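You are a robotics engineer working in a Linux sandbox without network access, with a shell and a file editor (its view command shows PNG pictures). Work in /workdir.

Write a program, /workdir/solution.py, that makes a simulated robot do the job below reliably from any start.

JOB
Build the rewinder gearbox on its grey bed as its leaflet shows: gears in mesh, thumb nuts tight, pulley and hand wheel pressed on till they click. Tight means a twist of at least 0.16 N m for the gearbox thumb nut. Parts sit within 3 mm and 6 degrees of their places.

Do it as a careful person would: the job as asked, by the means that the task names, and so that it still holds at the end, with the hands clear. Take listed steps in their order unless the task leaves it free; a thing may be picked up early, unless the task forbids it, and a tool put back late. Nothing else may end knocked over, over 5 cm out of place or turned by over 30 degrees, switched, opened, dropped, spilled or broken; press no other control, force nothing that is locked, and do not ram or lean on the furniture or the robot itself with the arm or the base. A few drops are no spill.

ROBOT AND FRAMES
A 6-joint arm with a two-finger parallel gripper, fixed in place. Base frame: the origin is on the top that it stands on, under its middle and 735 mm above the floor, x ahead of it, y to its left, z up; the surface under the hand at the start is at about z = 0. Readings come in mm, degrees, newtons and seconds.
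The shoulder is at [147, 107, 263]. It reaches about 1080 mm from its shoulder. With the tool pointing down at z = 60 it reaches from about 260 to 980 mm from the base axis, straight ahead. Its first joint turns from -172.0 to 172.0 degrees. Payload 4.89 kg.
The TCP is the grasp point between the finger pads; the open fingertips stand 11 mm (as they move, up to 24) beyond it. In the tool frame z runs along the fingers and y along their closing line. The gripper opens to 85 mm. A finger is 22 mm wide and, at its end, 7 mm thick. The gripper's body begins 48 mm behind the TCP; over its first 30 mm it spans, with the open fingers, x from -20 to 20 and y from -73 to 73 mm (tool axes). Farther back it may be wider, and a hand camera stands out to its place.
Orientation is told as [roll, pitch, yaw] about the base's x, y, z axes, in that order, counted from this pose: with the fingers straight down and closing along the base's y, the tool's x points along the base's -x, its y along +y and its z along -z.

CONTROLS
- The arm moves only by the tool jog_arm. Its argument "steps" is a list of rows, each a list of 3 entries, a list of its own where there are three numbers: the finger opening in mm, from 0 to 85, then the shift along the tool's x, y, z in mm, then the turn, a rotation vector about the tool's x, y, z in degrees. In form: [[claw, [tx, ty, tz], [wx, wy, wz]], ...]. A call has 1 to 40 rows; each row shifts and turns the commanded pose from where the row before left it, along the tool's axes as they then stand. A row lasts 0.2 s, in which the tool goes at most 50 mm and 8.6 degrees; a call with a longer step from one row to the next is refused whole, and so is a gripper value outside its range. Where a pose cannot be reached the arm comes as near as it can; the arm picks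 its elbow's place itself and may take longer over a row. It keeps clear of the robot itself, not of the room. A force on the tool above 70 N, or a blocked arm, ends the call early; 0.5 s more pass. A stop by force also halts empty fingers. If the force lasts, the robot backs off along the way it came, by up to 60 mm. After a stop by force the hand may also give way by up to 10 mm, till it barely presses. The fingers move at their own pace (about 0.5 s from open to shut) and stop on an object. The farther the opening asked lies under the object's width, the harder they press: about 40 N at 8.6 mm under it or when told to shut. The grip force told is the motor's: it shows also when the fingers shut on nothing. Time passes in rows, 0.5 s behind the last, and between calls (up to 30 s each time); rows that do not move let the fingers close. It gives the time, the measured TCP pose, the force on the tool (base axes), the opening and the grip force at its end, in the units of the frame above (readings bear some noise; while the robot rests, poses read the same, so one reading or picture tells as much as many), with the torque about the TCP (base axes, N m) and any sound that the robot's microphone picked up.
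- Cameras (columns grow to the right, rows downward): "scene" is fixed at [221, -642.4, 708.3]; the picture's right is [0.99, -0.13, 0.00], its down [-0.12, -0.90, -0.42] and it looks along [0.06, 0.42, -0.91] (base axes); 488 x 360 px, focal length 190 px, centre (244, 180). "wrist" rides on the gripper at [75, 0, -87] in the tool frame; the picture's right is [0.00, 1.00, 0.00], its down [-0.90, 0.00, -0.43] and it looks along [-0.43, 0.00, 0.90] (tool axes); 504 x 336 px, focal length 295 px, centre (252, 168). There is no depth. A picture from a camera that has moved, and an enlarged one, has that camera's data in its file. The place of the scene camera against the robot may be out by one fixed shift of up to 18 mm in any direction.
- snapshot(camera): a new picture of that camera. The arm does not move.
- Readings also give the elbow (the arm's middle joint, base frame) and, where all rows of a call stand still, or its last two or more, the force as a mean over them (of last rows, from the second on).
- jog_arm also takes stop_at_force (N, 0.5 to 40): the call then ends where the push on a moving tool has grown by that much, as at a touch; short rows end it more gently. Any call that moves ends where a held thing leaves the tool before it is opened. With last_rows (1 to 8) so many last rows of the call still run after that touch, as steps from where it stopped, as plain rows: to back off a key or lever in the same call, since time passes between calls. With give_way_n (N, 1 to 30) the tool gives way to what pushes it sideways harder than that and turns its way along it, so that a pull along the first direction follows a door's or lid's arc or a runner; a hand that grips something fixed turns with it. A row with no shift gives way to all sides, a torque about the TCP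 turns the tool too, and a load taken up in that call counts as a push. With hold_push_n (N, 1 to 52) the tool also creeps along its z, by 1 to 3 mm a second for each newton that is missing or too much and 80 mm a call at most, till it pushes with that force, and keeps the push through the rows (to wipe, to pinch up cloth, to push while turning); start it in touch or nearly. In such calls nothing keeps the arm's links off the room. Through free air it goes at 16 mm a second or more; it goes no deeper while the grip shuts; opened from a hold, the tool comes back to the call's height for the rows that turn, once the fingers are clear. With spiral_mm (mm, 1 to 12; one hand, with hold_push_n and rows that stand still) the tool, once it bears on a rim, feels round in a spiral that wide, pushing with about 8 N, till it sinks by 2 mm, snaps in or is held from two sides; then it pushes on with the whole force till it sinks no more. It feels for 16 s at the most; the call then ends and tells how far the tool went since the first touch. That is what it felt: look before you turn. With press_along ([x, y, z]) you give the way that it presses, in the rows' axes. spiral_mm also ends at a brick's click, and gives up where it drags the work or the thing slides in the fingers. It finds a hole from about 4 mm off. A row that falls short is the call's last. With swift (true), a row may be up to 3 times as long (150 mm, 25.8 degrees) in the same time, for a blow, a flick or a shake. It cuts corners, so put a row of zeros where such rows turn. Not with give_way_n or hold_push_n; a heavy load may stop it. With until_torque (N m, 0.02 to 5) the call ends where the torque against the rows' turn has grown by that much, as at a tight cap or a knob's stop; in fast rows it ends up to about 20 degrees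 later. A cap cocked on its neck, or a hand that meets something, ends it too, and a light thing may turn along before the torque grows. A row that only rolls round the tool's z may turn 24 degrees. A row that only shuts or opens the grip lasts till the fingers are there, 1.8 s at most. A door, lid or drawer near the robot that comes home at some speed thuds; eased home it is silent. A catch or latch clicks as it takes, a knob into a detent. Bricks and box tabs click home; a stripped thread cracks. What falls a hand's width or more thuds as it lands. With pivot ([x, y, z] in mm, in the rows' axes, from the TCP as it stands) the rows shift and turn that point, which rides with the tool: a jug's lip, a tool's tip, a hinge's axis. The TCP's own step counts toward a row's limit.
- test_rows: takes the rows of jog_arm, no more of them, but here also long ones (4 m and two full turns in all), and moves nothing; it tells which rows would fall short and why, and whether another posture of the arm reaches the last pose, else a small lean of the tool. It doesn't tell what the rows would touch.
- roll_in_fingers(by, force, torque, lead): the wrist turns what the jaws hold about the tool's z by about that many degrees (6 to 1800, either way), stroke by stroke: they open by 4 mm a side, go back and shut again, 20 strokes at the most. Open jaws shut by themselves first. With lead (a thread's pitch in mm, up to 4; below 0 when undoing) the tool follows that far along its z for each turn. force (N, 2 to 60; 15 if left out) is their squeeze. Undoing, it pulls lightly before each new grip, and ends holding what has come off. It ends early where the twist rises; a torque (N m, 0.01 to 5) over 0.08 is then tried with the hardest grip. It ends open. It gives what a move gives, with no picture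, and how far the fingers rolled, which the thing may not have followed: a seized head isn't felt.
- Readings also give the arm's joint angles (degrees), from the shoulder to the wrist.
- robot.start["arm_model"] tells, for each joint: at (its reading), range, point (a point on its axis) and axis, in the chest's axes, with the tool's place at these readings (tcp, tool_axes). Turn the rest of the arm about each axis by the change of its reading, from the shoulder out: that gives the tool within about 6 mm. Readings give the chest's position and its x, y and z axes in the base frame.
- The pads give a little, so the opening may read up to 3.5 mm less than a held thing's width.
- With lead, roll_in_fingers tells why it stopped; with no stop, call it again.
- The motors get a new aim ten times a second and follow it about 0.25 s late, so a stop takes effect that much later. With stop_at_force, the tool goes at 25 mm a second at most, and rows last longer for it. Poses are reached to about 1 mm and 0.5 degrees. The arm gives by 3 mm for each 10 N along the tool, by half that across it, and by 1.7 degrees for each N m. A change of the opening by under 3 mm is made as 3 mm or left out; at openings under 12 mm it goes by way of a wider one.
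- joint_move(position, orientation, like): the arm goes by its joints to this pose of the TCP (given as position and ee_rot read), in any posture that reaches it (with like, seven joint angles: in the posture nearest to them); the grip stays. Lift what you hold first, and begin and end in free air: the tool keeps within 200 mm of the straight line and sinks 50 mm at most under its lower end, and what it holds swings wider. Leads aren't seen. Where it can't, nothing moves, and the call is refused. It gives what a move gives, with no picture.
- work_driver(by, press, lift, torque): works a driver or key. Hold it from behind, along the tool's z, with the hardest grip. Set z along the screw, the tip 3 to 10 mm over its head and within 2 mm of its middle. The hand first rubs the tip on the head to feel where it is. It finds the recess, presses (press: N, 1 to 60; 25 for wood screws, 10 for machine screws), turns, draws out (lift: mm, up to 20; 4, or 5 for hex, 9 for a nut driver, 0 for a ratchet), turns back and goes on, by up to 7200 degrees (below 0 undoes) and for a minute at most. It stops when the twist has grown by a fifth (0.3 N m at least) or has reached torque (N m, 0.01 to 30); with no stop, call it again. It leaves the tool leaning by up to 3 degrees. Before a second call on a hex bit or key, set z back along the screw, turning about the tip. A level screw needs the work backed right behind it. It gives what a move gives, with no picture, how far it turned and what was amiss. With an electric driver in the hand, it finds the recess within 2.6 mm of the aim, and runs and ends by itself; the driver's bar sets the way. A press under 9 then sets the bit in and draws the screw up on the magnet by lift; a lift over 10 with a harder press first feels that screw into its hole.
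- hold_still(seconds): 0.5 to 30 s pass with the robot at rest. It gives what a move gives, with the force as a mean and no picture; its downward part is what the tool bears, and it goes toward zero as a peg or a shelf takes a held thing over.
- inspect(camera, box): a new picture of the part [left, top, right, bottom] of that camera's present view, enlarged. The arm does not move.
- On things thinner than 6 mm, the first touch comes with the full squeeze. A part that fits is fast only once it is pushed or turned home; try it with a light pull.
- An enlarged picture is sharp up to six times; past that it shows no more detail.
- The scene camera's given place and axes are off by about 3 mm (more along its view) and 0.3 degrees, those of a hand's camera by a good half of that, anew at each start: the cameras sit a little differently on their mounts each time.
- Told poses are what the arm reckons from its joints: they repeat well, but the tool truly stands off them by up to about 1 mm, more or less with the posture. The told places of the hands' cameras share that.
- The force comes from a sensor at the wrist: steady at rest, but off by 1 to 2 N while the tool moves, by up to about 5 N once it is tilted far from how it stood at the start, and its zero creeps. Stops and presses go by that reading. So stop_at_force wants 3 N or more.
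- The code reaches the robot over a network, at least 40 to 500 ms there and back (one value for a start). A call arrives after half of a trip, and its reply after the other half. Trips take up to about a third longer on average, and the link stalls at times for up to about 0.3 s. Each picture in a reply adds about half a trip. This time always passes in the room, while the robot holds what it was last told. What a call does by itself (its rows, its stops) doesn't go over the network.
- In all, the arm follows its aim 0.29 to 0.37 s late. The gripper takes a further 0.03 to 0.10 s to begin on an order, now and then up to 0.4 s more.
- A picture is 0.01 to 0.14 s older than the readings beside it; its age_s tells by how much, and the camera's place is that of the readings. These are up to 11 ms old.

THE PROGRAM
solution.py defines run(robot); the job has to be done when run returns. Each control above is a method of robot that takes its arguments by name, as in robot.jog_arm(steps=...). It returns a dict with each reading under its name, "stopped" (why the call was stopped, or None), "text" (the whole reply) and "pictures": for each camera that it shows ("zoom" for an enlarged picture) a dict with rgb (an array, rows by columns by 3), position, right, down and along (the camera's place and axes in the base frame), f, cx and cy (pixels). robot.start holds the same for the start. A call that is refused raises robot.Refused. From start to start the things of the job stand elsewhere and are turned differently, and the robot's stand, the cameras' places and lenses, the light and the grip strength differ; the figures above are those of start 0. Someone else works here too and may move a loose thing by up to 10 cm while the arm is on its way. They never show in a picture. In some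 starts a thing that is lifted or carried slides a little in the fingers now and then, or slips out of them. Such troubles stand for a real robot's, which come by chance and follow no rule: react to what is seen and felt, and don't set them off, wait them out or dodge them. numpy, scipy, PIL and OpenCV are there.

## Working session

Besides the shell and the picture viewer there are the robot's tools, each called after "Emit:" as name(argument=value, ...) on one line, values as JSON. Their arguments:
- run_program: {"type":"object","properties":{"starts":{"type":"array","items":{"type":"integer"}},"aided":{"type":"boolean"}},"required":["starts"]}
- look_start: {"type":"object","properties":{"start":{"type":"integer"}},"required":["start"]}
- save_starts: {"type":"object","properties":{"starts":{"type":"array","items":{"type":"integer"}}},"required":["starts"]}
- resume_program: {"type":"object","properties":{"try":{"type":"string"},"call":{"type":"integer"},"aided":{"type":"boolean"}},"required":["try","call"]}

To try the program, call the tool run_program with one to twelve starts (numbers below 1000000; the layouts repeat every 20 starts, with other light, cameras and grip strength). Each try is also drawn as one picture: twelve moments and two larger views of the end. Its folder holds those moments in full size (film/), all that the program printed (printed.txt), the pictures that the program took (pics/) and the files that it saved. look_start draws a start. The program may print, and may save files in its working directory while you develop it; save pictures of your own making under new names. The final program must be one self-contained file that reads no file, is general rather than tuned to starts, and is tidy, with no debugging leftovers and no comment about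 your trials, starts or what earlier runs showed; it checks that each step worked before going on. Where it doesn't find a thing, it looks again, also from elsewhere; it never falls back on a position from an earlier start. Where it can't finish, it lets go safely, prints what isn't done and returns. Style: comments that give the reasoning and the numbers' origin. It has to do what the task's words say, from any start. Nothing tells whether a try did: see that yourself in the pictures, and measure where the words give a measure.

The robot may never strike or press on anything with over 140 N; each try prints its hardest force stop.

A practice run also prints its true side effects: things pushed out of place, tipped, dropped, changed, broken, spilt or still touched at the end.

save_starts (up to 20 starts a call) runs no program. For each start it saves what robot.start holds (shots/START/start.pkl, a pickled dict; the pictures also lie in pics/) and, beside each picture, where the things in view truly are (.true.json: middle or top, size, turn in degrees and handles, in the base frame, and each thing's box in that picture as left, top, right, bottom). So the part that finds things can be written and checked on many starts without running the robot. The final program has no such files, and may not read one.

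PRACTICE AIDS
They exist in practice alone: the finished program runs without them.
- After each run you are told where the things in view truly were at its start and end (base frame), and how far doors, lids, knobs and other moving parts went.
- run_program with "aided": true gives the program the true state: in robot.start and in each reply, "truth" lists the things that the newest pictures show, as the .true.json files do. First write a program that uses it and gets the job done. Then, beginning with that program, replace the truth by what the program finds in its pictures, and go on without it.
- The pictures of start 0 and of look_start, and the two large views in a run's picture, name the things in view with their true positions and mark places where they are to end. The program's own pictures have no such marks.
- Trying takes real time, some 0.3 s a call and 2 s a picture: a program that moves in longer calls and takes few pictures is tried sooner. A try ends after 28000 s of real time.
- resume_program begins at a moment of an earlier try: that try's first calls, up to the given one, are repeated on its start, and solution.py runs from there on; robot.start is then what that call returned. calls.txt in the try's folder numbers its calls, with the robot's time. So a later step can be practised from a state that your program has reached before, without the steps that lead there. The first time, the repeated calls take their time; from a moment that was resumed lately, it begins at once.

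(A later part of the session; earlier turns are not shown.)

```bash
cd /workdir; ls; ls src dev; wc -l src/*.py; cat /tmp/t7.py
```

```text
dev
pics
runs
shots
solution.py
src
start0
view
dev:
ba0.py
ba1.py
build.py
dl.py
ed.py
ev.py
fallen.py
feet.py
final.py
gb.py
holdtest.py
lg.py
lib0.py
lint.py
mont.py
plan.py
plotlay.py
pm.py
prof.py
rec.py
slides.py
src_v1
src_v2
src_v3
src_v4
src_v5
src_v6
src_v7
z_drop.py
z_groups.py
z_m1.py
z_m2.py
z_m3.py
z_m4.py
z_mech.py
z_plan.py
z_run.py
z_slip.py
z_survey.py
z_t.py

src:
a_base.py
b_pics.py
c_fit.py
d_parts.py
e_find.py
f_room.py
g_move.py
h_grip.py
i_job.py
j_run.py
   277 src/a_base.py
   154 src/b_pics.py
   222 src/c_fit.py
   134 src/d_parts.py
   247 src/e_find.py
   145 src/f_room.py
   350 src/g_move.py
   465 src/h_grip.py
   242 src/i_job.py
    15 src/j_run.py
  2251 total
import sys,time; sys.path.insert(0,'/workdir/dev')
from plan import *
j=mkjob(1); B=j.bench
print(B.wall, B.bed.into([1077,-263,0]), B.bed.into(B.hulls[2]).min(0), B.bed.into(B.hulls[2]).max(0))
for st in STEPS[:18]:
    c=j.candidates(st.kind)[0]; c.fitted=True; c.pose=B.bed@Pose([st.u,0,st.seat])
part=j.candidates(HAND_WHEEL)[0]
for p in ([1067,-274,0],[1090,-330,0],[1080,-400,0]):
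    part.pose=Pose(p); t=time.time()
    try:
        g=GraspSearch(B,part,j.carrying_height(),j.can_stand).best(); print(p,descr(j,part,g),round(time.time()-t))
    except NoWay: print(p,'noway',round(time.time()-t))
```

```bash
cd /workdir; cat src/h_grip.py
```

```text
# ---------------------------------------------------------------- choosing a grasp

SPARE = 12.0        # the fingers open this much wider than a part to get round it
SQUEEZE = 10.0      # and ask for this much less to hold it, which gives their full 40 N
EASY_LEAN = 58.0    # so far the wrist can lean every way
MOST_LEAN = 80.0    # and so far along the arm, which stands up a shaft that was taken nearly from above


def slant(held):
    """The hand's lean at which a part that it holds this way is upright."""
    return math.degrees(math.atan2(held.R[0, 2], -held.R[2, 2]))


def landing(kind, held, width):
    """The hand's lean and the part's tilt for putting it down without the hand meeting the bench first: upright,
    or else so little tilted that it falls on its foot, or else at rest with the least tilt. 360 if there is none."""
    tilts = np.array([*np.arange(0, max(1, kind.topple - 9), 2), *kind.rests])
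    leans = slant(held) - np.sign(slant(held)) * tilts
    ups = np.stack([np.sin(np.radians(leans)), 0 * leans, -np.cos(np.radians(leans))])
    tips = np.array([[x, 0, tip_reach(width)] for x in (-11, 11)])
    wrist = np.array([[x * (LINK_RADIUS + 10), 0, z] for x in (-1, 1) for z in (-132, -262)])
    body = np.concatenate([hand_corners(Pose(NONE), width + SPARE, 2), wrist])
    lowest = np.minimum((tips @ ups).min(0) - 0.5, (body @ ups).min(0) - 5)
    clear = np.flatnonzero((lowest > (held.out(kind.corners) @ ups).min(0)) & (np.abs(leans) < MOST_LEAN))
    return (leans[clear[0]], tilts[clear[0]]) if len(clear) else (0.0, 360.0)


class Grasp:
    """A tool pose for gripping a part (given with its pose, as some have no top) where it is that wide."""

    def __init__(self, tool, pose, width):
        self.tool, self.pose, self.width = tool, pose, width
        self.merit = self.room = 0.0
        self.final = False          # whether the part can be fitted as it is then held
        self.landing = (0.0, 0.0)   # if not, the hand's lean and the part's tilt for putting it down
        self.way = None             # poses from the grasp up to carrying height

    def follow(self, pose):
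        """Moves all of it along with the part."""
        change = pose @ self.pose.inverse()
        self.tool, self.pose, self.way = change @ self.tool, pose, [change @ k for k in self.way]


class GraspSearch:
    """Finds a grasp of one part among what stands round it."""

    def __init__(self, bench, part, height, can_stand):
        self.bench, self.part, self.height, self.can_stand = bench, part, height, can_stand
        self.lift = height - part.points[:, 2].min()
        self.points = bench.points_near(part.place, part)
        self.clutter = bench.clutter[np.hypot(*(bench.clutter - part.place)[:, :2].T) < 300]
        self.swept = np.concatenate([part.points - dz * UP for dz in (0, 7, 15, 30, 50)])
        self.refused = []           # wrist places at which the robot would meet itself
        self.dice = np.random.default_rng(0)

    def rate(self, grasp):
        """Room at the grasp counts most, then room over it, and then keeping away from the arm's limits."""
        tool, gap, posture = grasp.tool, grasp.width + SPARE, Posture(grasp.tool)
        rooms = [self.bench.room(tool.raised(dz), gap, self.points) for dz in (0, 30, self.lift)]
        grasp.room = rooms[0]
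        grasp.merit = (min(rooms[0], 8) + 0.5 * np.clip(min(rooms), -20, 10)
                       + 0.2 * np.clip(clearance(tool, gap, self.clutter), -20, 10) - abs(posture.roll) / 100
                       - 0.1 * max(0.0, INNER_REACH + 50 - posture.radius, posture.stretch - (UPPER_ARM + FOREARM - 30)))
        return grasp

    def upright_grasps(self):
        kind, pose = self.part.kind, self.part.pose
        width = kind.grips[0].width
        for yaw in heading(pose.R[:, 0]) + np.arange(0, 360, kind.period or 10):
            grasp = Grasp(Pose(pose.p + UP * (kind.tips + tip_reach(width)), tool_axes(yaw)), pose, width)
            grasp.final = True
            yield self.rate(grasp)

    def leaning_grasp(self, pose, grip, x):
        """The grasp at a yaw and lean that has the grip's middle so far aside on the pads and back from their tips."""
        yaw, lean, aside, back = x
        kind, R, tip = self.part.kind, tool_axes(yaw, lean), tip_reach(grip.width)
        line = pose.out(np.linspace(UP * grip.low, UP * grip.high, 15))
        tool = self.off_bench(Pose(line[7] - R @ [aside, 0, tip - back], R), tip)
        grasp = self.rate(Grasp(tool, pose, grip.width))
        q = tool.into(line)
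        depth = np.minimum(11 - np.abs(q[:, 0]), 18 - np.abs(tip - 18 - q[:, 2]))        # within the 22 x 36 mm pads
        hold = ramp(depth, 0, 2).mean() * (grip.high - grip.low) / grip.least
        free = min(clearance(tool, grip.width + SPARE, self.swept), clearance(tool, grip.width + 7, self.part.points))
        put_lean, tilt = grasp.landing = landing(kind, tool.inverse() @ pose, grip.width)
        grasp.final = kind is SHAFT and self.part.upright       # it is not stood on the bench without need
        idle = tilt > max(kind.topple, tilt_of(pose) - 20)      # it would only come to lie elsewhere
        if hold < 1 or free < 1.5 or tilt > 180 or (grasp.final and tilt > 0):
            grasp.room = -math.inf
        grasp.merit += (20 * min(hold, 1) + 2 * min(hold, 2) + min(depth.max(), 4) + 3 * min(free, 1.6) + min(free, 2.5)
                        - 0.06 * abs(lean) - 0.06 * abs(put_lean) - 0.2 * max(0.0, abs(put_lean) - EASY_LEAN)
                        - 0.08 * tilt - 2 * (tilt > 0) - 8 * (tilt >= 90) - 15 * idle
                        - 20 * (grasp.room == -math.inf) - 20 * self.near_refused(tool))
        return grasp

    def leaning_grasps(self):
        """The best of random grasps, each improved by small steps. The fingers close level and across the part's axis."""
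        part, kind, trials = self.part, self.part.kind, []
        poses = [part.pose]
        if kind.either_way and not part.upright:
            poses.append(part.pose @ Pose(UP * kind.height, about_y(180)))
        any_yaw = abs(part.pose.R[2, 2]) > 0.995 and not kind.period
        ahead = heading(part.pose.R[:, 0 if kind.period else 2])
        for _ in range(1500):
            pose, grip = poses[self.dice.integers(len(poses))], kind.grips[self.dice.integers(len(kind.grips))]
            yaw = self.dice.uniform(0, 360) if any_yaw else ahead + 180 * self.dice.integers(2)
            x = np.array([yaw, self.dice.uniform(-55, 70), self.dice.normal(0, 6), self.dice.uniform(-6, 18)])
            trials.append((self.leaning_grasp(pose, grip, x).merit, pose, grip, x))
        for _, pose, grip, x in sorted(trials, key=lambda k: -k[0])[:12]:
            _, x = climb(lambda y: self.leaning_grasp(pose, grip, y).merit, x, [10 * any_yaw, 8, 4, 4], 120)
            yield self.leaning_grasp(pose, grip, x)

    def end_grasps(self):
        """A part that has rolled up against something is taken by its ends and laid elsewhere."""
        kind, pose = self.part.kind, self.part.pose
        if abs(tilt_of(pose) - 90) < 6 and kind.height < 50:
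            tip, middle = tip_reach(kind.height), pose.out(UP * kind.height / 2)
            for side, lean, aside in itertools.product((-90, 90), range(-30, 41, 10), (-8, -4, 0, 4, 8)):
                R = tool_axes(heading(pose.R[:, 2]) + side, lean)
                tool = Pose(middle - R @ [aside, 0, tip - 7], R)
                grasp = self.rate(Grasp(self.off_bench(tool, tip), pose, kind.height))
                grasp.merit -= 0.1 * abs(lean) + 0.2 * abs(aside)
                grasp.landing = (lean, 90.0)
                if tip - grasp.tool.into(middle)[2] > 2:
                    yield grasp

    def off_bench(self, tool, tip):
        lowest = tool.out([[-11, 0, tip], [11, 0, tip]])[:, 2].min()
        return tool.raised(max(0.0, self.bench.bed.p[2] + 0.7 - lowest))

    def near_refused(self, tool):
        wrist = Posture(tool).wrist
        return any(np.linalg.norm(wrist - other) < 15 for other in self.refused)

    def way_out(self, grasp, least):
        """Poses from the grasp up to carrying height that all have more than the least room: straight
        up, or else felt out step by step on the record. None if there are none."""
        bench, gap = self.bench, grasp.width + SPARE
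        load = (grasp.tool.inverse() @ grasp.pose).out(self.part.kind.corners)
        way = [grasp.tool.raised(dz) for dz in np.linspace(0, self.lift, 8)]
        if all(bench.room(pose, gap, self.points) > least for pose in way):
            return way

        def merit(pose):
            room, lowest = bench.room(pose, gap, self.points, load), pose.out(load)[:, 2].min()
            if room < least or lowest < 2 or clearance(pose, gap, self.part.points) < 1.5:
                return -math.inf
            return min(room, 14) + 0.3 * min(lowest, self.height + 5) - 0.05 * apart(pose.p, bench.bed.p)

        way = [grasp.tool]
        for count in range(30):
            size = min(1.0, 0.4 + 0.2 * count)
            way.append(max((Pose(way[-1].p + 12 * size * unit(self.dice.normal([0, 0, 0.5])),
                                 turn(self.dice.normal(0, 2 * size, 3)) @ way[-1].R) for _ in range(40)), key=merit))
            if merit(way[-1]) == -math.inf:
                return None
            if way[-1].out(load)[:, 2].min() > self.height and bench.room(way[-1], gap, self.points, load) > 10:
                return way
        return None

    def best(self):
        """Upright if that can be done. The record errs by some 4 mm on the safe side, hence the last resort."""
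        leaning, ends = self.leaning_grasps, self.end_grasps
        rounds = [(self.upright_grasps, 0.5)] if self.part.upright else []
        for options, least in rounds + [(leaning, 2), (leaning, 0.5), (ends, 0.5), (leaning, -1), (ends, -3), (leaning, -5)]:
            for grasp in sorted((k for k in options() if k.room > least), key=lambda k: -k.merit)[:12]:
                if not self.near_refused(grasp.tool):
                    grasp.way = self.way_out(grasp, least)
                    if grasp.way is None:
                        continue
                    if self.can_stand(grasp.way[::-3] + [grasp.tool]):
                        return grasp
                    self.refused.append(Posture(grasp.tool).wrist)
        raise NoWay(f"the fingers can't get round the {self.part.kind.name}")


# ---------------------------------------------------------------- picking up and setting down

class Hand(Scout):
    """Picks parts up and lets them go."""

    def viewpoint(self, part, way):
        """A pose over the way's end from which the camera looks down on the part steeply."""
        points = self.bench.points_near(part.place, part)
        for z, shift in ((200, 40), (200, 0), (160, 20)):
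            pose = Pose(at_height(way[-1].p, max(z, way[-1].p[2])) - shift * at_height(way[-1].R[:, 0], 0), way[-1].R)
            if (all(self.bench.room(pose.toward(way[-1], share), 85, points) > 8 for share in (0, 0.5, 1))
                    and self.eye.blind(pose).shows(part.points, 8).mean() > 0.9):
                return pose
        return way[-1]

    def strange_near(self, view, place):
        """Whether something with a part's colour lies within 60 mm of the place that is not on record."""
        known = hull_mask(view, [hull for part in self.bench.parts for hull in part.hulls])
        known = cv2.dilate(known, np.ones((2 * math.ceil(9 * view.scale(place)) + 1,) * 2, np.uint8))
        painted = np.max([paint(view, colour) for colour in PAINTS], 0) * self.hide_known(view).open > 0.7
        strange = cv2.erode((painted & (known == 0)).astype(np.uint8), np.ones((3, 3), np.uint8))
        return (strange * hull_mask(view, [circle(60, 0, 20) + at_height(place, 0)])).sum() > 50 * view.scale(place) ** 2

    def measure(self, part, grasp):
        """Fits a standing part in a picture from the viewpoint and in one from just outside of the grasp,
        which also tells the spacers apart. Tells whether it was there in both."""
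        arm, kind = self.arm, part.kind
        kinds = SPACERS if kind in SPACERS else [kind]
        shape = kinds[-1].points[kinds[-1].points[:, 2] > kind.height - 45]
        freedom = ON_BENCH + (YAW_FREE if kind.period else [])
        far, fits = self.eye.close(part.pose.out(shape), 10), {}
        span = 13 if part.in_rack else 6 if kind is SHAFT else 9        # mm by which the record may be out
        for k in kinds:
            turns = (-3, -1.5, 0, 1.5, 3) if kind.period else (0,)
            pose, score = max((slide(far, k.outline, part.pose @ Pose(NONE, about_z(a)), span) for a in turns), key=lambda f: f[1])
            log('  far', k.name, pose.p, round(score, 2))
            if score > 0.3:
                fits[k] = refine([far], k.outline, pose, freedom)[0]
        if not fits:
            return False
        grasp.follow(fits.get(kind, next(iter(fits.values()))))
        outside = [k for k in grasp.way if clearance(k, 0.0, grasp.pose.out(shape)) > 12] or grasp.way[-1:]
        arm.claw = grasp.width + SPARE
        arm.move(between(arm.aim, outside[-1]) + outside[::-1])
        near, best = self.eye.close(grasp.pose.out(shape), 8), 0.3
        for k, first in fits.items():
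            second, score = slide(near, k.outline, first, 3.5)
            if score > best:
                second = refine([near], k.outline, second, freedom)[0]
                best, part.kind, part.pose, part.score = score, k, meeting(far, first, near, second, k.height), 1.0
            log('  near', k.name, second.p - first.p, part.pose.p, round(score, 2))
        if best > 0.3:
            grasp.follow(part.pose)
        return best > 0.3

    def grip(self, part, grasp):
        """Goes in round the part along the way, shuts the fingers and takes it out. Tells whether they got it."""
        arm, way, width = self.arm, grasp.way, grasp.width
        here = int(np.argmin([np.linalg.norm(k.p - arm.aim.p) for k in way]))
        arm.go(way[here])
        if hand_corners(grasp.tool, width)[:, 2].min() < part.points[:, 2].min() + 1.2:
            # The bench is felt, as the pictures give its height only to a millimetre.
            arm.feel(grasp.tool.raised(-4), 5, way[:here][::-1])
            arm.go(arm.aim.raised(tip_reach(width) - tip_reach(width + SPARE) + 0.3))
        else:
            arm.feel(grasp.tool, 7, way[1:here][::-1])
        if np.linalg.norm(arm.pose.p - grasp.tool.p) < 4:
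            arm.set_claw(max(0.0, width - SQUEEZE))
            if abs(arm.gap - width) < 3.0:
                self.part, self.held, self.width = part, arm.pose.inverse() @ grasp.pose, width
                if grasp.final:
                    self.note_hold()
            else:
                arm.set_claw(width + SPARE)
        arm.move([k for k in way if k.p[2] > arm.aim.p[2] + 2] or way[-1:])
        return self.part is not None

    def hold_picture(self):
        kind = self.part.kind
        return self.eye.close((self.arm.pose @ self.held).out(kind.points[np.abs(kind.points[:, 0]) < 60]), 10)

    def see_hold(self, view, lifts, way, spreads):
        """The held part's pose in the tool's axes by the picture, or None. It is searched from each of the lifts,
        4 mm along the way, then fitted within the spreads: mm upward and level between the pads, degrees of turn in them."""
        tool, kind = view.tool, self.part.kind
        outline, y = FREE_SHAFT if kind is SHAFT else kind.outline, tool.R[:, 1]
        expected = tool @ self.held @ self.bias
        found, score = max((slide(view, outline, expected.raised(lift), 4, np.array([way, y])) for lift in lifts),
                           key=lambda k: k[1] - 0.003 * np.linalg.norm(k[0].p - expected.p))
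        freedom = [(spreads[0] * UP, NONE), (spreads[1] * np.cross(y, UP), NONE), (0.5 * y, NONE), (NONE, spreads[2] * y)]
        found, _ = refine([view], outline, found, freedom, (5, 4, 3, 2, 2))
        log('  seehold', round(score, 2), round(_, 2), round(slide(view, outline, found, 0.3)[1], 2))
        return tool.inverse() @ found if slide(view, outline, found, 0.3)[1] > 0.3 else None

    def note_hold(self):
        """The pads centre a part and square it up. What the picture then makes of its pose is the fit's own error."""
        axis, y = self.held.R[:, 2], self.arm.pose.R[:, 1]
        self.held = Pose(self.held.p * [1, 0, 1], turn(np.degrees(np.cross(axis, unit(axis * [1, 0, 1])))) @ self.held.R)
        self.bias = Pose(NONE)
        seen = self.see_hold(self.hold_picture(), [0], np.cross(y, UP), (2, 2, 1))
        if seen is not None and np.linalg.norm(seen.p - self.held.p) < 2.5:
            self.bias = self.held.inverse() @ seen

    def check_hold(self, felt):
        """A part may have slid in the fingers, most likely up or down, unless its height was just felt.
        Two pictures, 14 mm over each other, keep the edges of the background out of the fit.
        Tells whether the part is seen, and no higher than lets it reach its seat before the fingertips touch."""
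        arm, first = self.arm, self.hold_picture()
        arm.go(arm.aim.raised(-14))
        view, y = self.hold_picture(), arm.pose.R[:, 1]
        if arm.gap < self.width - 4.5:
            raise Slipped("it is no longer in the fingers")
        view.twin = first
        if felt:
            seen = self.see_hold(view, [0], np.cross(y, UP), (0.5, 3, 3))
        else:
            seen = self.see_hold(view, range(-18, 7, 6), UP, (3, 1.5, 2))
        if seen is None:
            return False
        self.robot.note('hold', self.part.kind.name, self.held, self.bias)
        before, self.held = self.held, seen @ self.bias.inverse()
        log('  hold', self.held.p - before.p, turn_of(self.held.R @ before.R.T)[1].round(1), 'bias', self.bias.p)
        return (self.held.p - before.p) @ arm.pose.R[2] < 3

    def let_go(self):
        part, self.part = self.part, None
        part.pose = self.arm.pose @ self.held
        self.arm.set_claw(self.width + SPARE)
        return part

    def free_spots(self, wanted):
        """Bare spots of the bench that the hand reaches upright: near ones first, with the room wanted round them,
        and best at a middling reach, where the hand can lean every way."""
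        bench = self.bench
        spots = bench.cells[::2, ::2][bench.bare[::2, ::2]]
        taken = np.concatenate([bench.points(self.part), bench.cells[~bench.bare]])
        free = cKDTree(taken[:, :2]).query(spots[:, :2])[0] - min(self.part.kind.radius, 60)      # the cover is long, not wide
        reach = np.hypot(*(spots - SHOULDER)[:, :2].T)
        cost = np.hypot(*(spots - self.part.place)[:, :2].T) + 10 * np.maximum(wanted - free, 0) + np.maximum(np.abs(reach - 600), 150)
        return spots[[i for i in np.argsort(cost) if free[i] > 32 and 360 < reach[i] < 870]]

    def set_down(self, lean, tilt, wanted=35.0):
        """Puts the held part on a free spot with the hand at that lean, to take it anew from there."""
        bench, arm, kind = self.bench, self.arm, self.part.kind
        log('  LAND', kind.name, 'slant', round(slant(self.held)), 'lean', round(lean), 'tilt', tilt)
        for spot in self.free_spots(wanted + (0 if tilt == 0 else 20 if tilt < 90 else 55)):
            points = np.concatenate([bench.points_near(spot, self.part), bench.clutter])
            upright = Pose(at_height(spot, 30), tool_axes(heading(spot - SHOULDER)))
            # Leaning across the arm's direction leaves the wrist most room, now and for the next grasp.
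            for yaw in heading(spot - SHOULDER) + np.array([90, -90, 60, -60, 120, -120, 30, -30, 150, -150, 0, 180]):
                R = tool_axes(yaw, lean)
                goal = Pose(spot - at_height(R @ self.held.out(kind.centre), (self.load @ R[2]).min()), R)
                poses = [self.above(goal), goal.raised(50), goal]
                if (bench.room(goal.raised(-20 if lean == 0 else 0), self.width + SPARE, points) > 1
                        and bench.room(upright, self.width + SPARE, points) > 8
                        and min(bench.room(pose, self.width + SPARE, points, self.load) for pose in (*poses[:2], goal.raised(8))) > 8
                        and self.can_stand(poses)):
                    try:
                        self.travel(goal.raised(25))
                    except NoWay:
                        continue
                    arm.feel(goal.raised(-6), 5)
                    part = self.let_go()
                    part.studied = False
                    if tilt == 0:
                        part.pose = Pose(at_height(part.pose.p, bench.bed.p[2]), about_z(heading(part.pose.R[:, 0])))
                    else:
                        self.find_fallen(part, spot, 110)
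                    return
        raise NoWay(f"there is no free spot to put the {kind.name} on")

    def find_fallen(self, part, place, radius):
        self.bench.parts.remove(part)
        self.fallen.add(part.kind)
        self.look_round(place, part.kind, radius)

    def candidates(self, kind):
        """The parts on record that may be of this kind, the likeliest first."""
        def doubts(part):
            return sum(colour == part.kind.colour and apart(place, part.place) < 12 for colour, place in self.misses)

        parts = [k for k in self.bench.parts if not k.fitted and doubts(k) < 2
                 and (k.kind is kind or kind in SPACERS and k.kind in SPACERS and k.score < 1)]
        return sorted(parts, key=lambda k: 0.3 * doubts(k) + 0.015 * abs(k.kind.height - kind.height) - k.score + 0.3 * (k.score < SURE_MATCH))

    def take(self, part, kind):
        """One attempt at a part on record. Tells whether the hand then holds that kind, ready to be fitted."""
        place, recorded = part.place, part.kind
        if not part.studied and (not part.upright or recorded in self.fallen and recorded is not SHAFT):
            self.robot.tag = kind.name + ' study'
            if not self.study(part):
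                raise Missing()
        grasp = GraspSearch(self.bench, part, self.carrying_height(), self.can_stand).best()
        look = self.viewpoint(part, grasp.way) if part.upright else grasp.way[-1]
        log('PICK', kind.name, place, 'tilt', round(tilt_of(part.pose)), 'lean', round(math.degrees(math.asin(grasp.tool.R[2, 0]))), 'yaw', round(heading(-grasp.tool.R[:, 0])), 'n', len(grasp.way), 'room', round(grasp.room, 1), 'w', grasp.width)
        self.robot.tag = kind.name + ' look'
        self.rise(grasp.width + SPARE if look is grasp.way[-1] else 85.0)
        self.travel(look)
        if part.upright:
            if self.looked_at is None or apart(self.looked_at, place) > 100:
                if self.strange_near(self.eye.wide(), place):
                    log('STRANGE')
                    self.look_round(place, kind)
                    return False
            if not self.measure(part, grasp):
                raise Missing()
            if part.kind is not recorded or part.kind is not kind:
                return False
        if not self.grip(part, grasp):
            log('NO GRIP')
            self.fallen.add(kind)
            raise Missing()
        if not grasp.final:
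            self.set_down(*grasp.landing)
        elif kind is SHAFT:     # its hole in the rack is empty now
            self.misses.append((kind.colour, place))
        return grasp.final

    def make_room(self, part):
        """Moves the nearest standing part aside that may be in the hand's way. Tells whether there was one."""
        others = [k for k in self.bench.parts if k is not part and not k.fitted and k.upright and k.kind not in (SHAFT, RACK)]
        for other in sorted(others, key=lambda k: cdist(k.points, part.points).min()):
            if cdist(other.points, part.points).min() < 60:
                with contextlib.suppress(Missing, NoWay):
                    if self.take(other, other.kind):
                        self.set_down(0.0, 0.0, 80.0)
                    return True
                if self.part is not None:
                    raise NoWay(f"there is no free spot for the {other.kind.name}")
        return False

    def drag(self, part):
        """Presses the shut fingertips on a fallen part that they can't get round, and draws it 60 mm
        toward where it has most room. Tells whether the hand could get at it."""
        bench, arm, dice = self.bench, self.arm, np.random.default_rng(0)
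        points, tops = bench.points_near(part.place, part), part.points[part.points[:, 2] > part.points[:, 2].max() - 1.5]
        around, options = cKDTree(points[:, :2]), []
        shift = max((60 * along(angle) for angle in range(0, 360, 15)),
                    key=lambda k: sum(np.minimum(around.query((part.points + t * k)[:, :2])[0], 25).mean() for t in (0.2, 0.5, 1)))
        for top, yaw, lean in zip(dice.choice(tops, 400), dice.uniform(0, 360, 400), dice.uniform(-30, 45, 400)):
            R = tool_axes(yaw, lean)
            touch = Pose(top - R @ [-11 * np.sign(lean), 0, tip_reach(0)], R)
            poses = [self.above(touch), touch.raised(50), touch.raised(20), touch, touch.shifted(shift / 2), touch.shifted(shift)]
            room = min(bench.room(pose, 0.0, points) for pose in poses)
            if room > 0:
                options.append((min(room, 8) - 0.05 * abs(lean) - 0.1 * apart(top, part.place), poses))
        for _, poses in sorted(options, key=lambda k: -k[0])[:8]:
            if self.can_stand(poses):
                log('DRAG', part.kind.name, part.place, shift, round(_, 1))
                self.rise(0.0)
                self.travel(poses[2])
                if arm.feel(poses[3].raised(-8), 5):
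                    arm.follow([arm.aim.raised(-2)])        # the arm gives by 2 mm for 7 N
                    arm.feel(arm.aim.shifted(shift), 15)
                self.find_fallen(part, part.place, 170)
                return True
        return False

    def pick(self, kind):
        """Finds a loose part of that kind and takes it; where it isn't as recorded, looks again."""
        surveys, moved, self.looked_at = 0, 0, None
        for _ in range(25):
            if not self.candidates(kind):
                if surveys == 3:
                    break
                surveys += 1
                self.misses.clear()
                self.survey(kind)
                continue
            part = self.candidates(kind)[0]
            miss = (kind.colour, part.place)
            try:
                if self.take(part, kind):
                    return
            except Missing:
                log('MISSING')
                self.misses.append(miss)
                self.bench.parts = [k for k in self.bench.parts if k.fitted or not k.overlaps(part)]
                self.look_round(miss[1], kind)
            except NoWay:
                log('NOWAY')
                if self.part is not None:
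                    raise
                moved += 1
                if moved > 5 or not (self.make_room(part) or part.studied and self.drag(part)):
                    self.misses += [miss, miss]
        raise Unfinished(f"no {kind.name} could be found and picked up")
```

```bash
cd /workdir; sed -n 1,420p src/i_job.py
```

```text
# ---------------------------------------------------------------- the job

SHAFT_FOOT, SHAFT_TOP = 6.0, 78.0
COVER_FOOT = BED_TOP + PILLAR.height
NUT_FOOT = COVER_FOOT + COVER.height
HUB_TOP, WHEEL_FOOT = 92.0, 81.0
BOSS = 14.0             # how high the middle of a nut, the pulley or the hand wheel is over its foot
HOVER = 36.0            # the hold is checked from here; a part can hang 22 mm lower and still be held
NUT_TWIST = 0.24        # half as much again as the 0.16 N m that count as tight
NUT_LEAD = 1.0          # the studs are M6


class Step:
    """A part and where it goes: along the bed, the height of what it has to get over, and of its seat.
    It is lowered till `rest` mm are left to screw or press it down."""

    def __init__(self, kind, u, entry, seat, rest=0.0):
        self.kind, self.u, self.entry, self.seat, self.rest = kind, u, entry, seat, rest


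# The leaflet's order. Each gear stands on its spacer.
STEPS = ([Step(SHAFT, u, BED_TOP, SHAFT_FOOT) for u in HOLES]
         + [Step(spacer, u, SHAFT_TOP, BED_TOP) for u, spacer in zip(HOLES, SPACERS)]
         + [Step(gear, u, SHAFT_TOP, BED_TOP + spacer.height) for u, gear, spacer in zip(HOLES, GEARS, SPACERS)]
         + [Step(PILLAR, u, STUD_TOP, BED_TOP) for u in STUDS]
         + [Step(COVER, 0.0, HUB_TOP, COVER_FOOT)]
         + [Step(NUT, u, STUD_TOP, NUT_FOOT, 7.0) for u in STUDS]
         + [Step(PULLEY, HOLES[0], HUB_TOP, WHEEL_FOOT, 1.5), Step(HAND_WHEEL, HOLES[3], HUB_TOP, WHEEL_FOOT, 1.5)])


class Job(Hand):
    """Builds the gearbox step by step."""

    def __init__(self, robot):
        super().__init__(robot)
        self.todo = list(STEPS)

    def seat(self, step):
        return self.bench.bed @ Pose([step.u, 0, step.seat])

    def over(self, step, z, yaw):
        """The tool's pose that has the held part upright over its seat, with its foot at that height."""
        R = tool_axes(yaw, slant(self.held))
        return Pose(self.bench.bed.out([step.u, 0, z]) - R @ self.held.p, R)

    def plan_yaw(self, step):
        """The hand's yaw with most room at the part's seat, also for twisting it a little."""
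        bench, gap = self.bench, self.width + SPARE
        points, options = bench.points_near(bench.bed.p, self.part), []
        for yaw in heading(bench.bed.R[:, 0]) + np.arange(0, 360, step.kind.period or 15):
            poses = [self.over(step, step.seat + dz, yaw + twist) for dz, twist in ((70, 0), (30, 0), (0, -6), (0, 6))]
            room = min(bench.room(pose, gap, points) for pose in poses)
            if room > -2:
                options.append((min(room, 10) - abs(Posture(poses[0]).roll) / 200, yaw, poses))
        for _, yaw, poses in sorted(options, key=lambda k: -k[0]):
            log('PUT', step.kind.name, step.u, round(_, 1), round(yaw), 'slant', round(slant(self.held)))
            if self.can_stand(poses):
                return yaw
        raise NoWay(f"the hand has no room to fit the {step.kind.name}")

    def foot(self):
        """Where the held part's foot is, in the bed's frame."""
        return self.bench.bed.into((self.arm.pose @ self.held).p)

    def reckon_foot(self, foot):
        """Corrects the hold by what a touch has shown."""
        self.held = self.held.shifted(self.arm.pose.R.T @ self.bench.bed.R @ (foot - self.foot()))

    def lower(self, step, yaw):
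        """Threads the held part on, with a little more force each time it is held up. Tells whether it got down."""
        arm, depth, twist = self.arm, step.seat + step.rest, 0.0
        for attempt, next_twist in enumerate((5, -5, 9, -9, 2.5, -2.5, 7)):
            arm.feel(self.over(step, depth - 4, yaw + twist), min(7 + 3 * attempt, 16))
            z = self.foot()[2]
            log('  foot', self.foot() - [step.u, 0, depth], 'F', self.bench.bed.R.T @ arm.force)
            if z < depth + 2.0:
                return True
            if z > step.entry - 5:
                # It stands on the rim. Feeling round would twist a shaft out of the fingers.
                if attempt > 1 or z > step.entry + 2 or step.kind is SHAFT:
                    return False
                arm.jog(arm.still(3), hold_push_n=8, spiral_mm=4, press_along=(arm.pose.R.T @ -UP).tolist())
                if self.foot()[2] < z - 1.5:
                    self.reckon_foot([step.u, 0, self.foot()[2]])
            elif step.kind in GEARS:        # it stands on its neighbour's teeth, which are 15 degrees apart
                twist = next_twist
                arm.go(self.over(step, z + 2.5, yaw + twist))
            elif attempt > 2:
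                return False
        return False

    def put_on(self, step):
        """Fetches the part and lowers it to its place; the fingers still hold it then."""
        arm, felt = self.arm, False
        self.pick(step.kind)
        yaw = self.plan_yaw(step)
        self.travel(self.over(step, step.entry + HOVER, yaw))
        self.robot.tag = step.kind.name + ' over'
        for aside in (0, 0, 1.8, -1.8, 3.5, -3.5):      # the pads fix it one way; the other way it is tried farther out
            if not self.check_hold(felt) and step.kind is not SHAFT:       # a shaft is better tried than put down
                raise Trouble(f"the {step.kind.name} has shifted in the fingers")
            self.reckon_foot(self.foot() + aside * along(yaw) @ self.bench.bed.R)
            arm.go(self.over(step, step.entry + 5, yaw))
            if self.lower(step, yaw):
                return
            u, v, z = self.foot()
            felt = z > step.entry - 5
            if z > step.entry + 1.5:
                self.reckon_foot([u, v, step.entry])
            arm.go(arm.aim.raised(step.entry + HOVER - self.foot()[2]))
        raise Trouble(f"the {step.kind.name} does not go on")

    def in_place(self, step):
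        """Looks whether the part is on its seat: by its colour, or by its edges if it is as grey as the bed.
        If it doesn't show, the hand turns to look from two more sides."""
        part = Part(step.kind, self.seat(step))
        self.rise()
        self.robot.tag = step.kind.name + ' check'
        swing = Posture(Pose(part.place, DOWN)).swing
        for yaw in (None, swing - 60, swing + 60):
            if yaw is not None:
                self.travel(looking_at(part.place, tool_axes(yaw), 170))
            view = self.eye.close(part.points, 8)
            view.open = open_pixels(view)
            log('  seen', round(slide(view, step.kind.outline, part.pose, 2)[1], 2), round(colour_share(view, part, step.kind.colour), 2), truth_of(self, step.kind, part.pose))
            if step.kind.colour in ("steel", "white"):
                if slide(view, step.kind.outline, part.pose, 2)[1] > 0.36:
                    return True
            elif colour_share(view, part, step.kind.colour) > 0.4:
                return True
        return False

    def press(self, step, forces):
        """Presses the shut fingertips on the middle of a fitted part, with each force in turn till it clicks.
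        Returns how far over its seat it then is."""
        arm = self.arm
        top = self.seat(step).raised(BOSS + tip_reach(0)).p
        self.rise(0.0)
        self.travel(Pose(top + 16 * UP, tool_axes(heading(-arm.aim.R[:, 0]))))
        for force in forces:
            if force > 40:      # more than a move can stop at
                arm.jog(arm.still(10), hold_push_n=force)
            else:
                arm.feel(Pose(top - 16 * UP, arm.aim.R), force)
            log('  PRESS', force, round(arm.pose.p[2] - top[2], 1), arm.heard, arm.force)
            if "snap" in " ".join(arm.heard):
                break
        over = arm.pose.p[2] - top[2]
        self.rise()
        return over

    def tighten(self):
        """Rolls the held nut down till the twist rises; its six turns take three calls. Tells whether it did."""
        arm = self.arm
        for _ in range(5):
            reply = arm.take(self.robot.roll_in_fingers(by=1800, force=15, torque=NUT_TWIST, lead=NUT_LEAD))
            arm.claw = arm.gap
            log('  ROLL', reply['stopped'], reply.get('fingers rolled'))
            if reply["stopped"]:
                return "torque asked for" in reply["stopped"]
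        return False

    def make_fast(self, step, tight):
        """A nut has to be both tight and down on the cover; a wheel has to click."""
        arm, width = self.arm, step.kind.grips[0].width
        if step.kind is NUT:
            for _ in range(3):
                over = self.press(step, [5])
                if tight and over < 3:
                    return
                arm.set_claw(width + SPARE)
                arm.go(Pose(self.seat(step).raised(over + NUT.tips + tip_reach(width)).p, arm.aim.R))
                tight = self.tighten()
            raise Unfinished("a thumb nut is on its stud but not tight")
        if step.kind in (PULLEY, HAND_WHEEL):
            if self.press(step, [12, 24, 34, 40, 52]) > 3 or "snap" not in " ".join(arm.heard):
                raise Unfinished(f"the {step.kind.name} is on its hub but did not click")

    def fit(self, step):
        """One try at a step. Tells whether the part then is in its place; raises if it is there but not fast."""
        kind, tight, slipped = step.kind, False, False
        self.arm.heard.clear()
        try:
            self.put_on(step)
            tight = kind is NUT and self.tighten()
            part = self.let_go()
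        except Slipped:
            part, self.part, slipped = self.part, None, True
            log('SLIP', kind.name, self.arm.pose.p)
            self.robot.tag = 'slip'
        place = self.arm.pose.p
        if part is None:
            return False
        # A wide part that has dropped may cover its seat without being on it, and is fitted anew.
        if apart(place, self.seat(step).p) > 60 or slipped and kind.radius > 15 or not self.in_place(step):
            self.find_fallen(part, place, 250)
            log('  AFTER', truth_of(self, kind, None), [(k.kind.name, k.place.round(), round(tilt_of(k.pose)), round(k.score, 2)) for k in self.candidates(kind)])
            return False
        part.pose, part.fitted = self.seat(step), True
        self.make_fast(step, tight)
        return True

    def free_hand(self):
        """Puts down what the hand still holds, and lifts the hand over all parts."""
        arm = self.arm
        if self.part is not None:
            self.fallen.add(self.part.kind)
            try:
                self.set_down(*landing(self.part.kind, self.held, self.width))
            except Trouble:
                if self.part is not None:
                    arm.feel(arm.aim.raised(-arm.aim.p[2]), 4)
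                    self.let_go()
        self.rise(85.0)

    def build(self):
        self.find_everything()
        log('BED', self.bench.bed.p, heading(self.bench.bed.R[:, 0]), [(k.kind.name[:5], round(k.score, 2)) for k in self.bench.parts])
        while self.todo:
            step = self.todo[0]
            for tries_left in range(4, -1, -1):
                try:
                    if self.fit(step):
                        break
                except Trouble as trouble:
                    log('TROUBLE', repr(trouble))
                    if not tries_left:
                        raise
                    self.free_hand()
                    self.survey(step.kind)
            else:
                raise Trouble(f"the {step.kind.name} was lost again and again")
            self.todo.pop(0)

    def withdraw(self):
        """Leaves the hand open and empty, high over the bench on the near side of the bed."""
        if self.bench is not None:
            self.free_hand()
            spot = at_height(self.bench.bed.out([0, -100, 0]), 280)
            self.travel(Pose(spot, tool_axes(Posture(Pose(spot, DOWN)).swing)))
```

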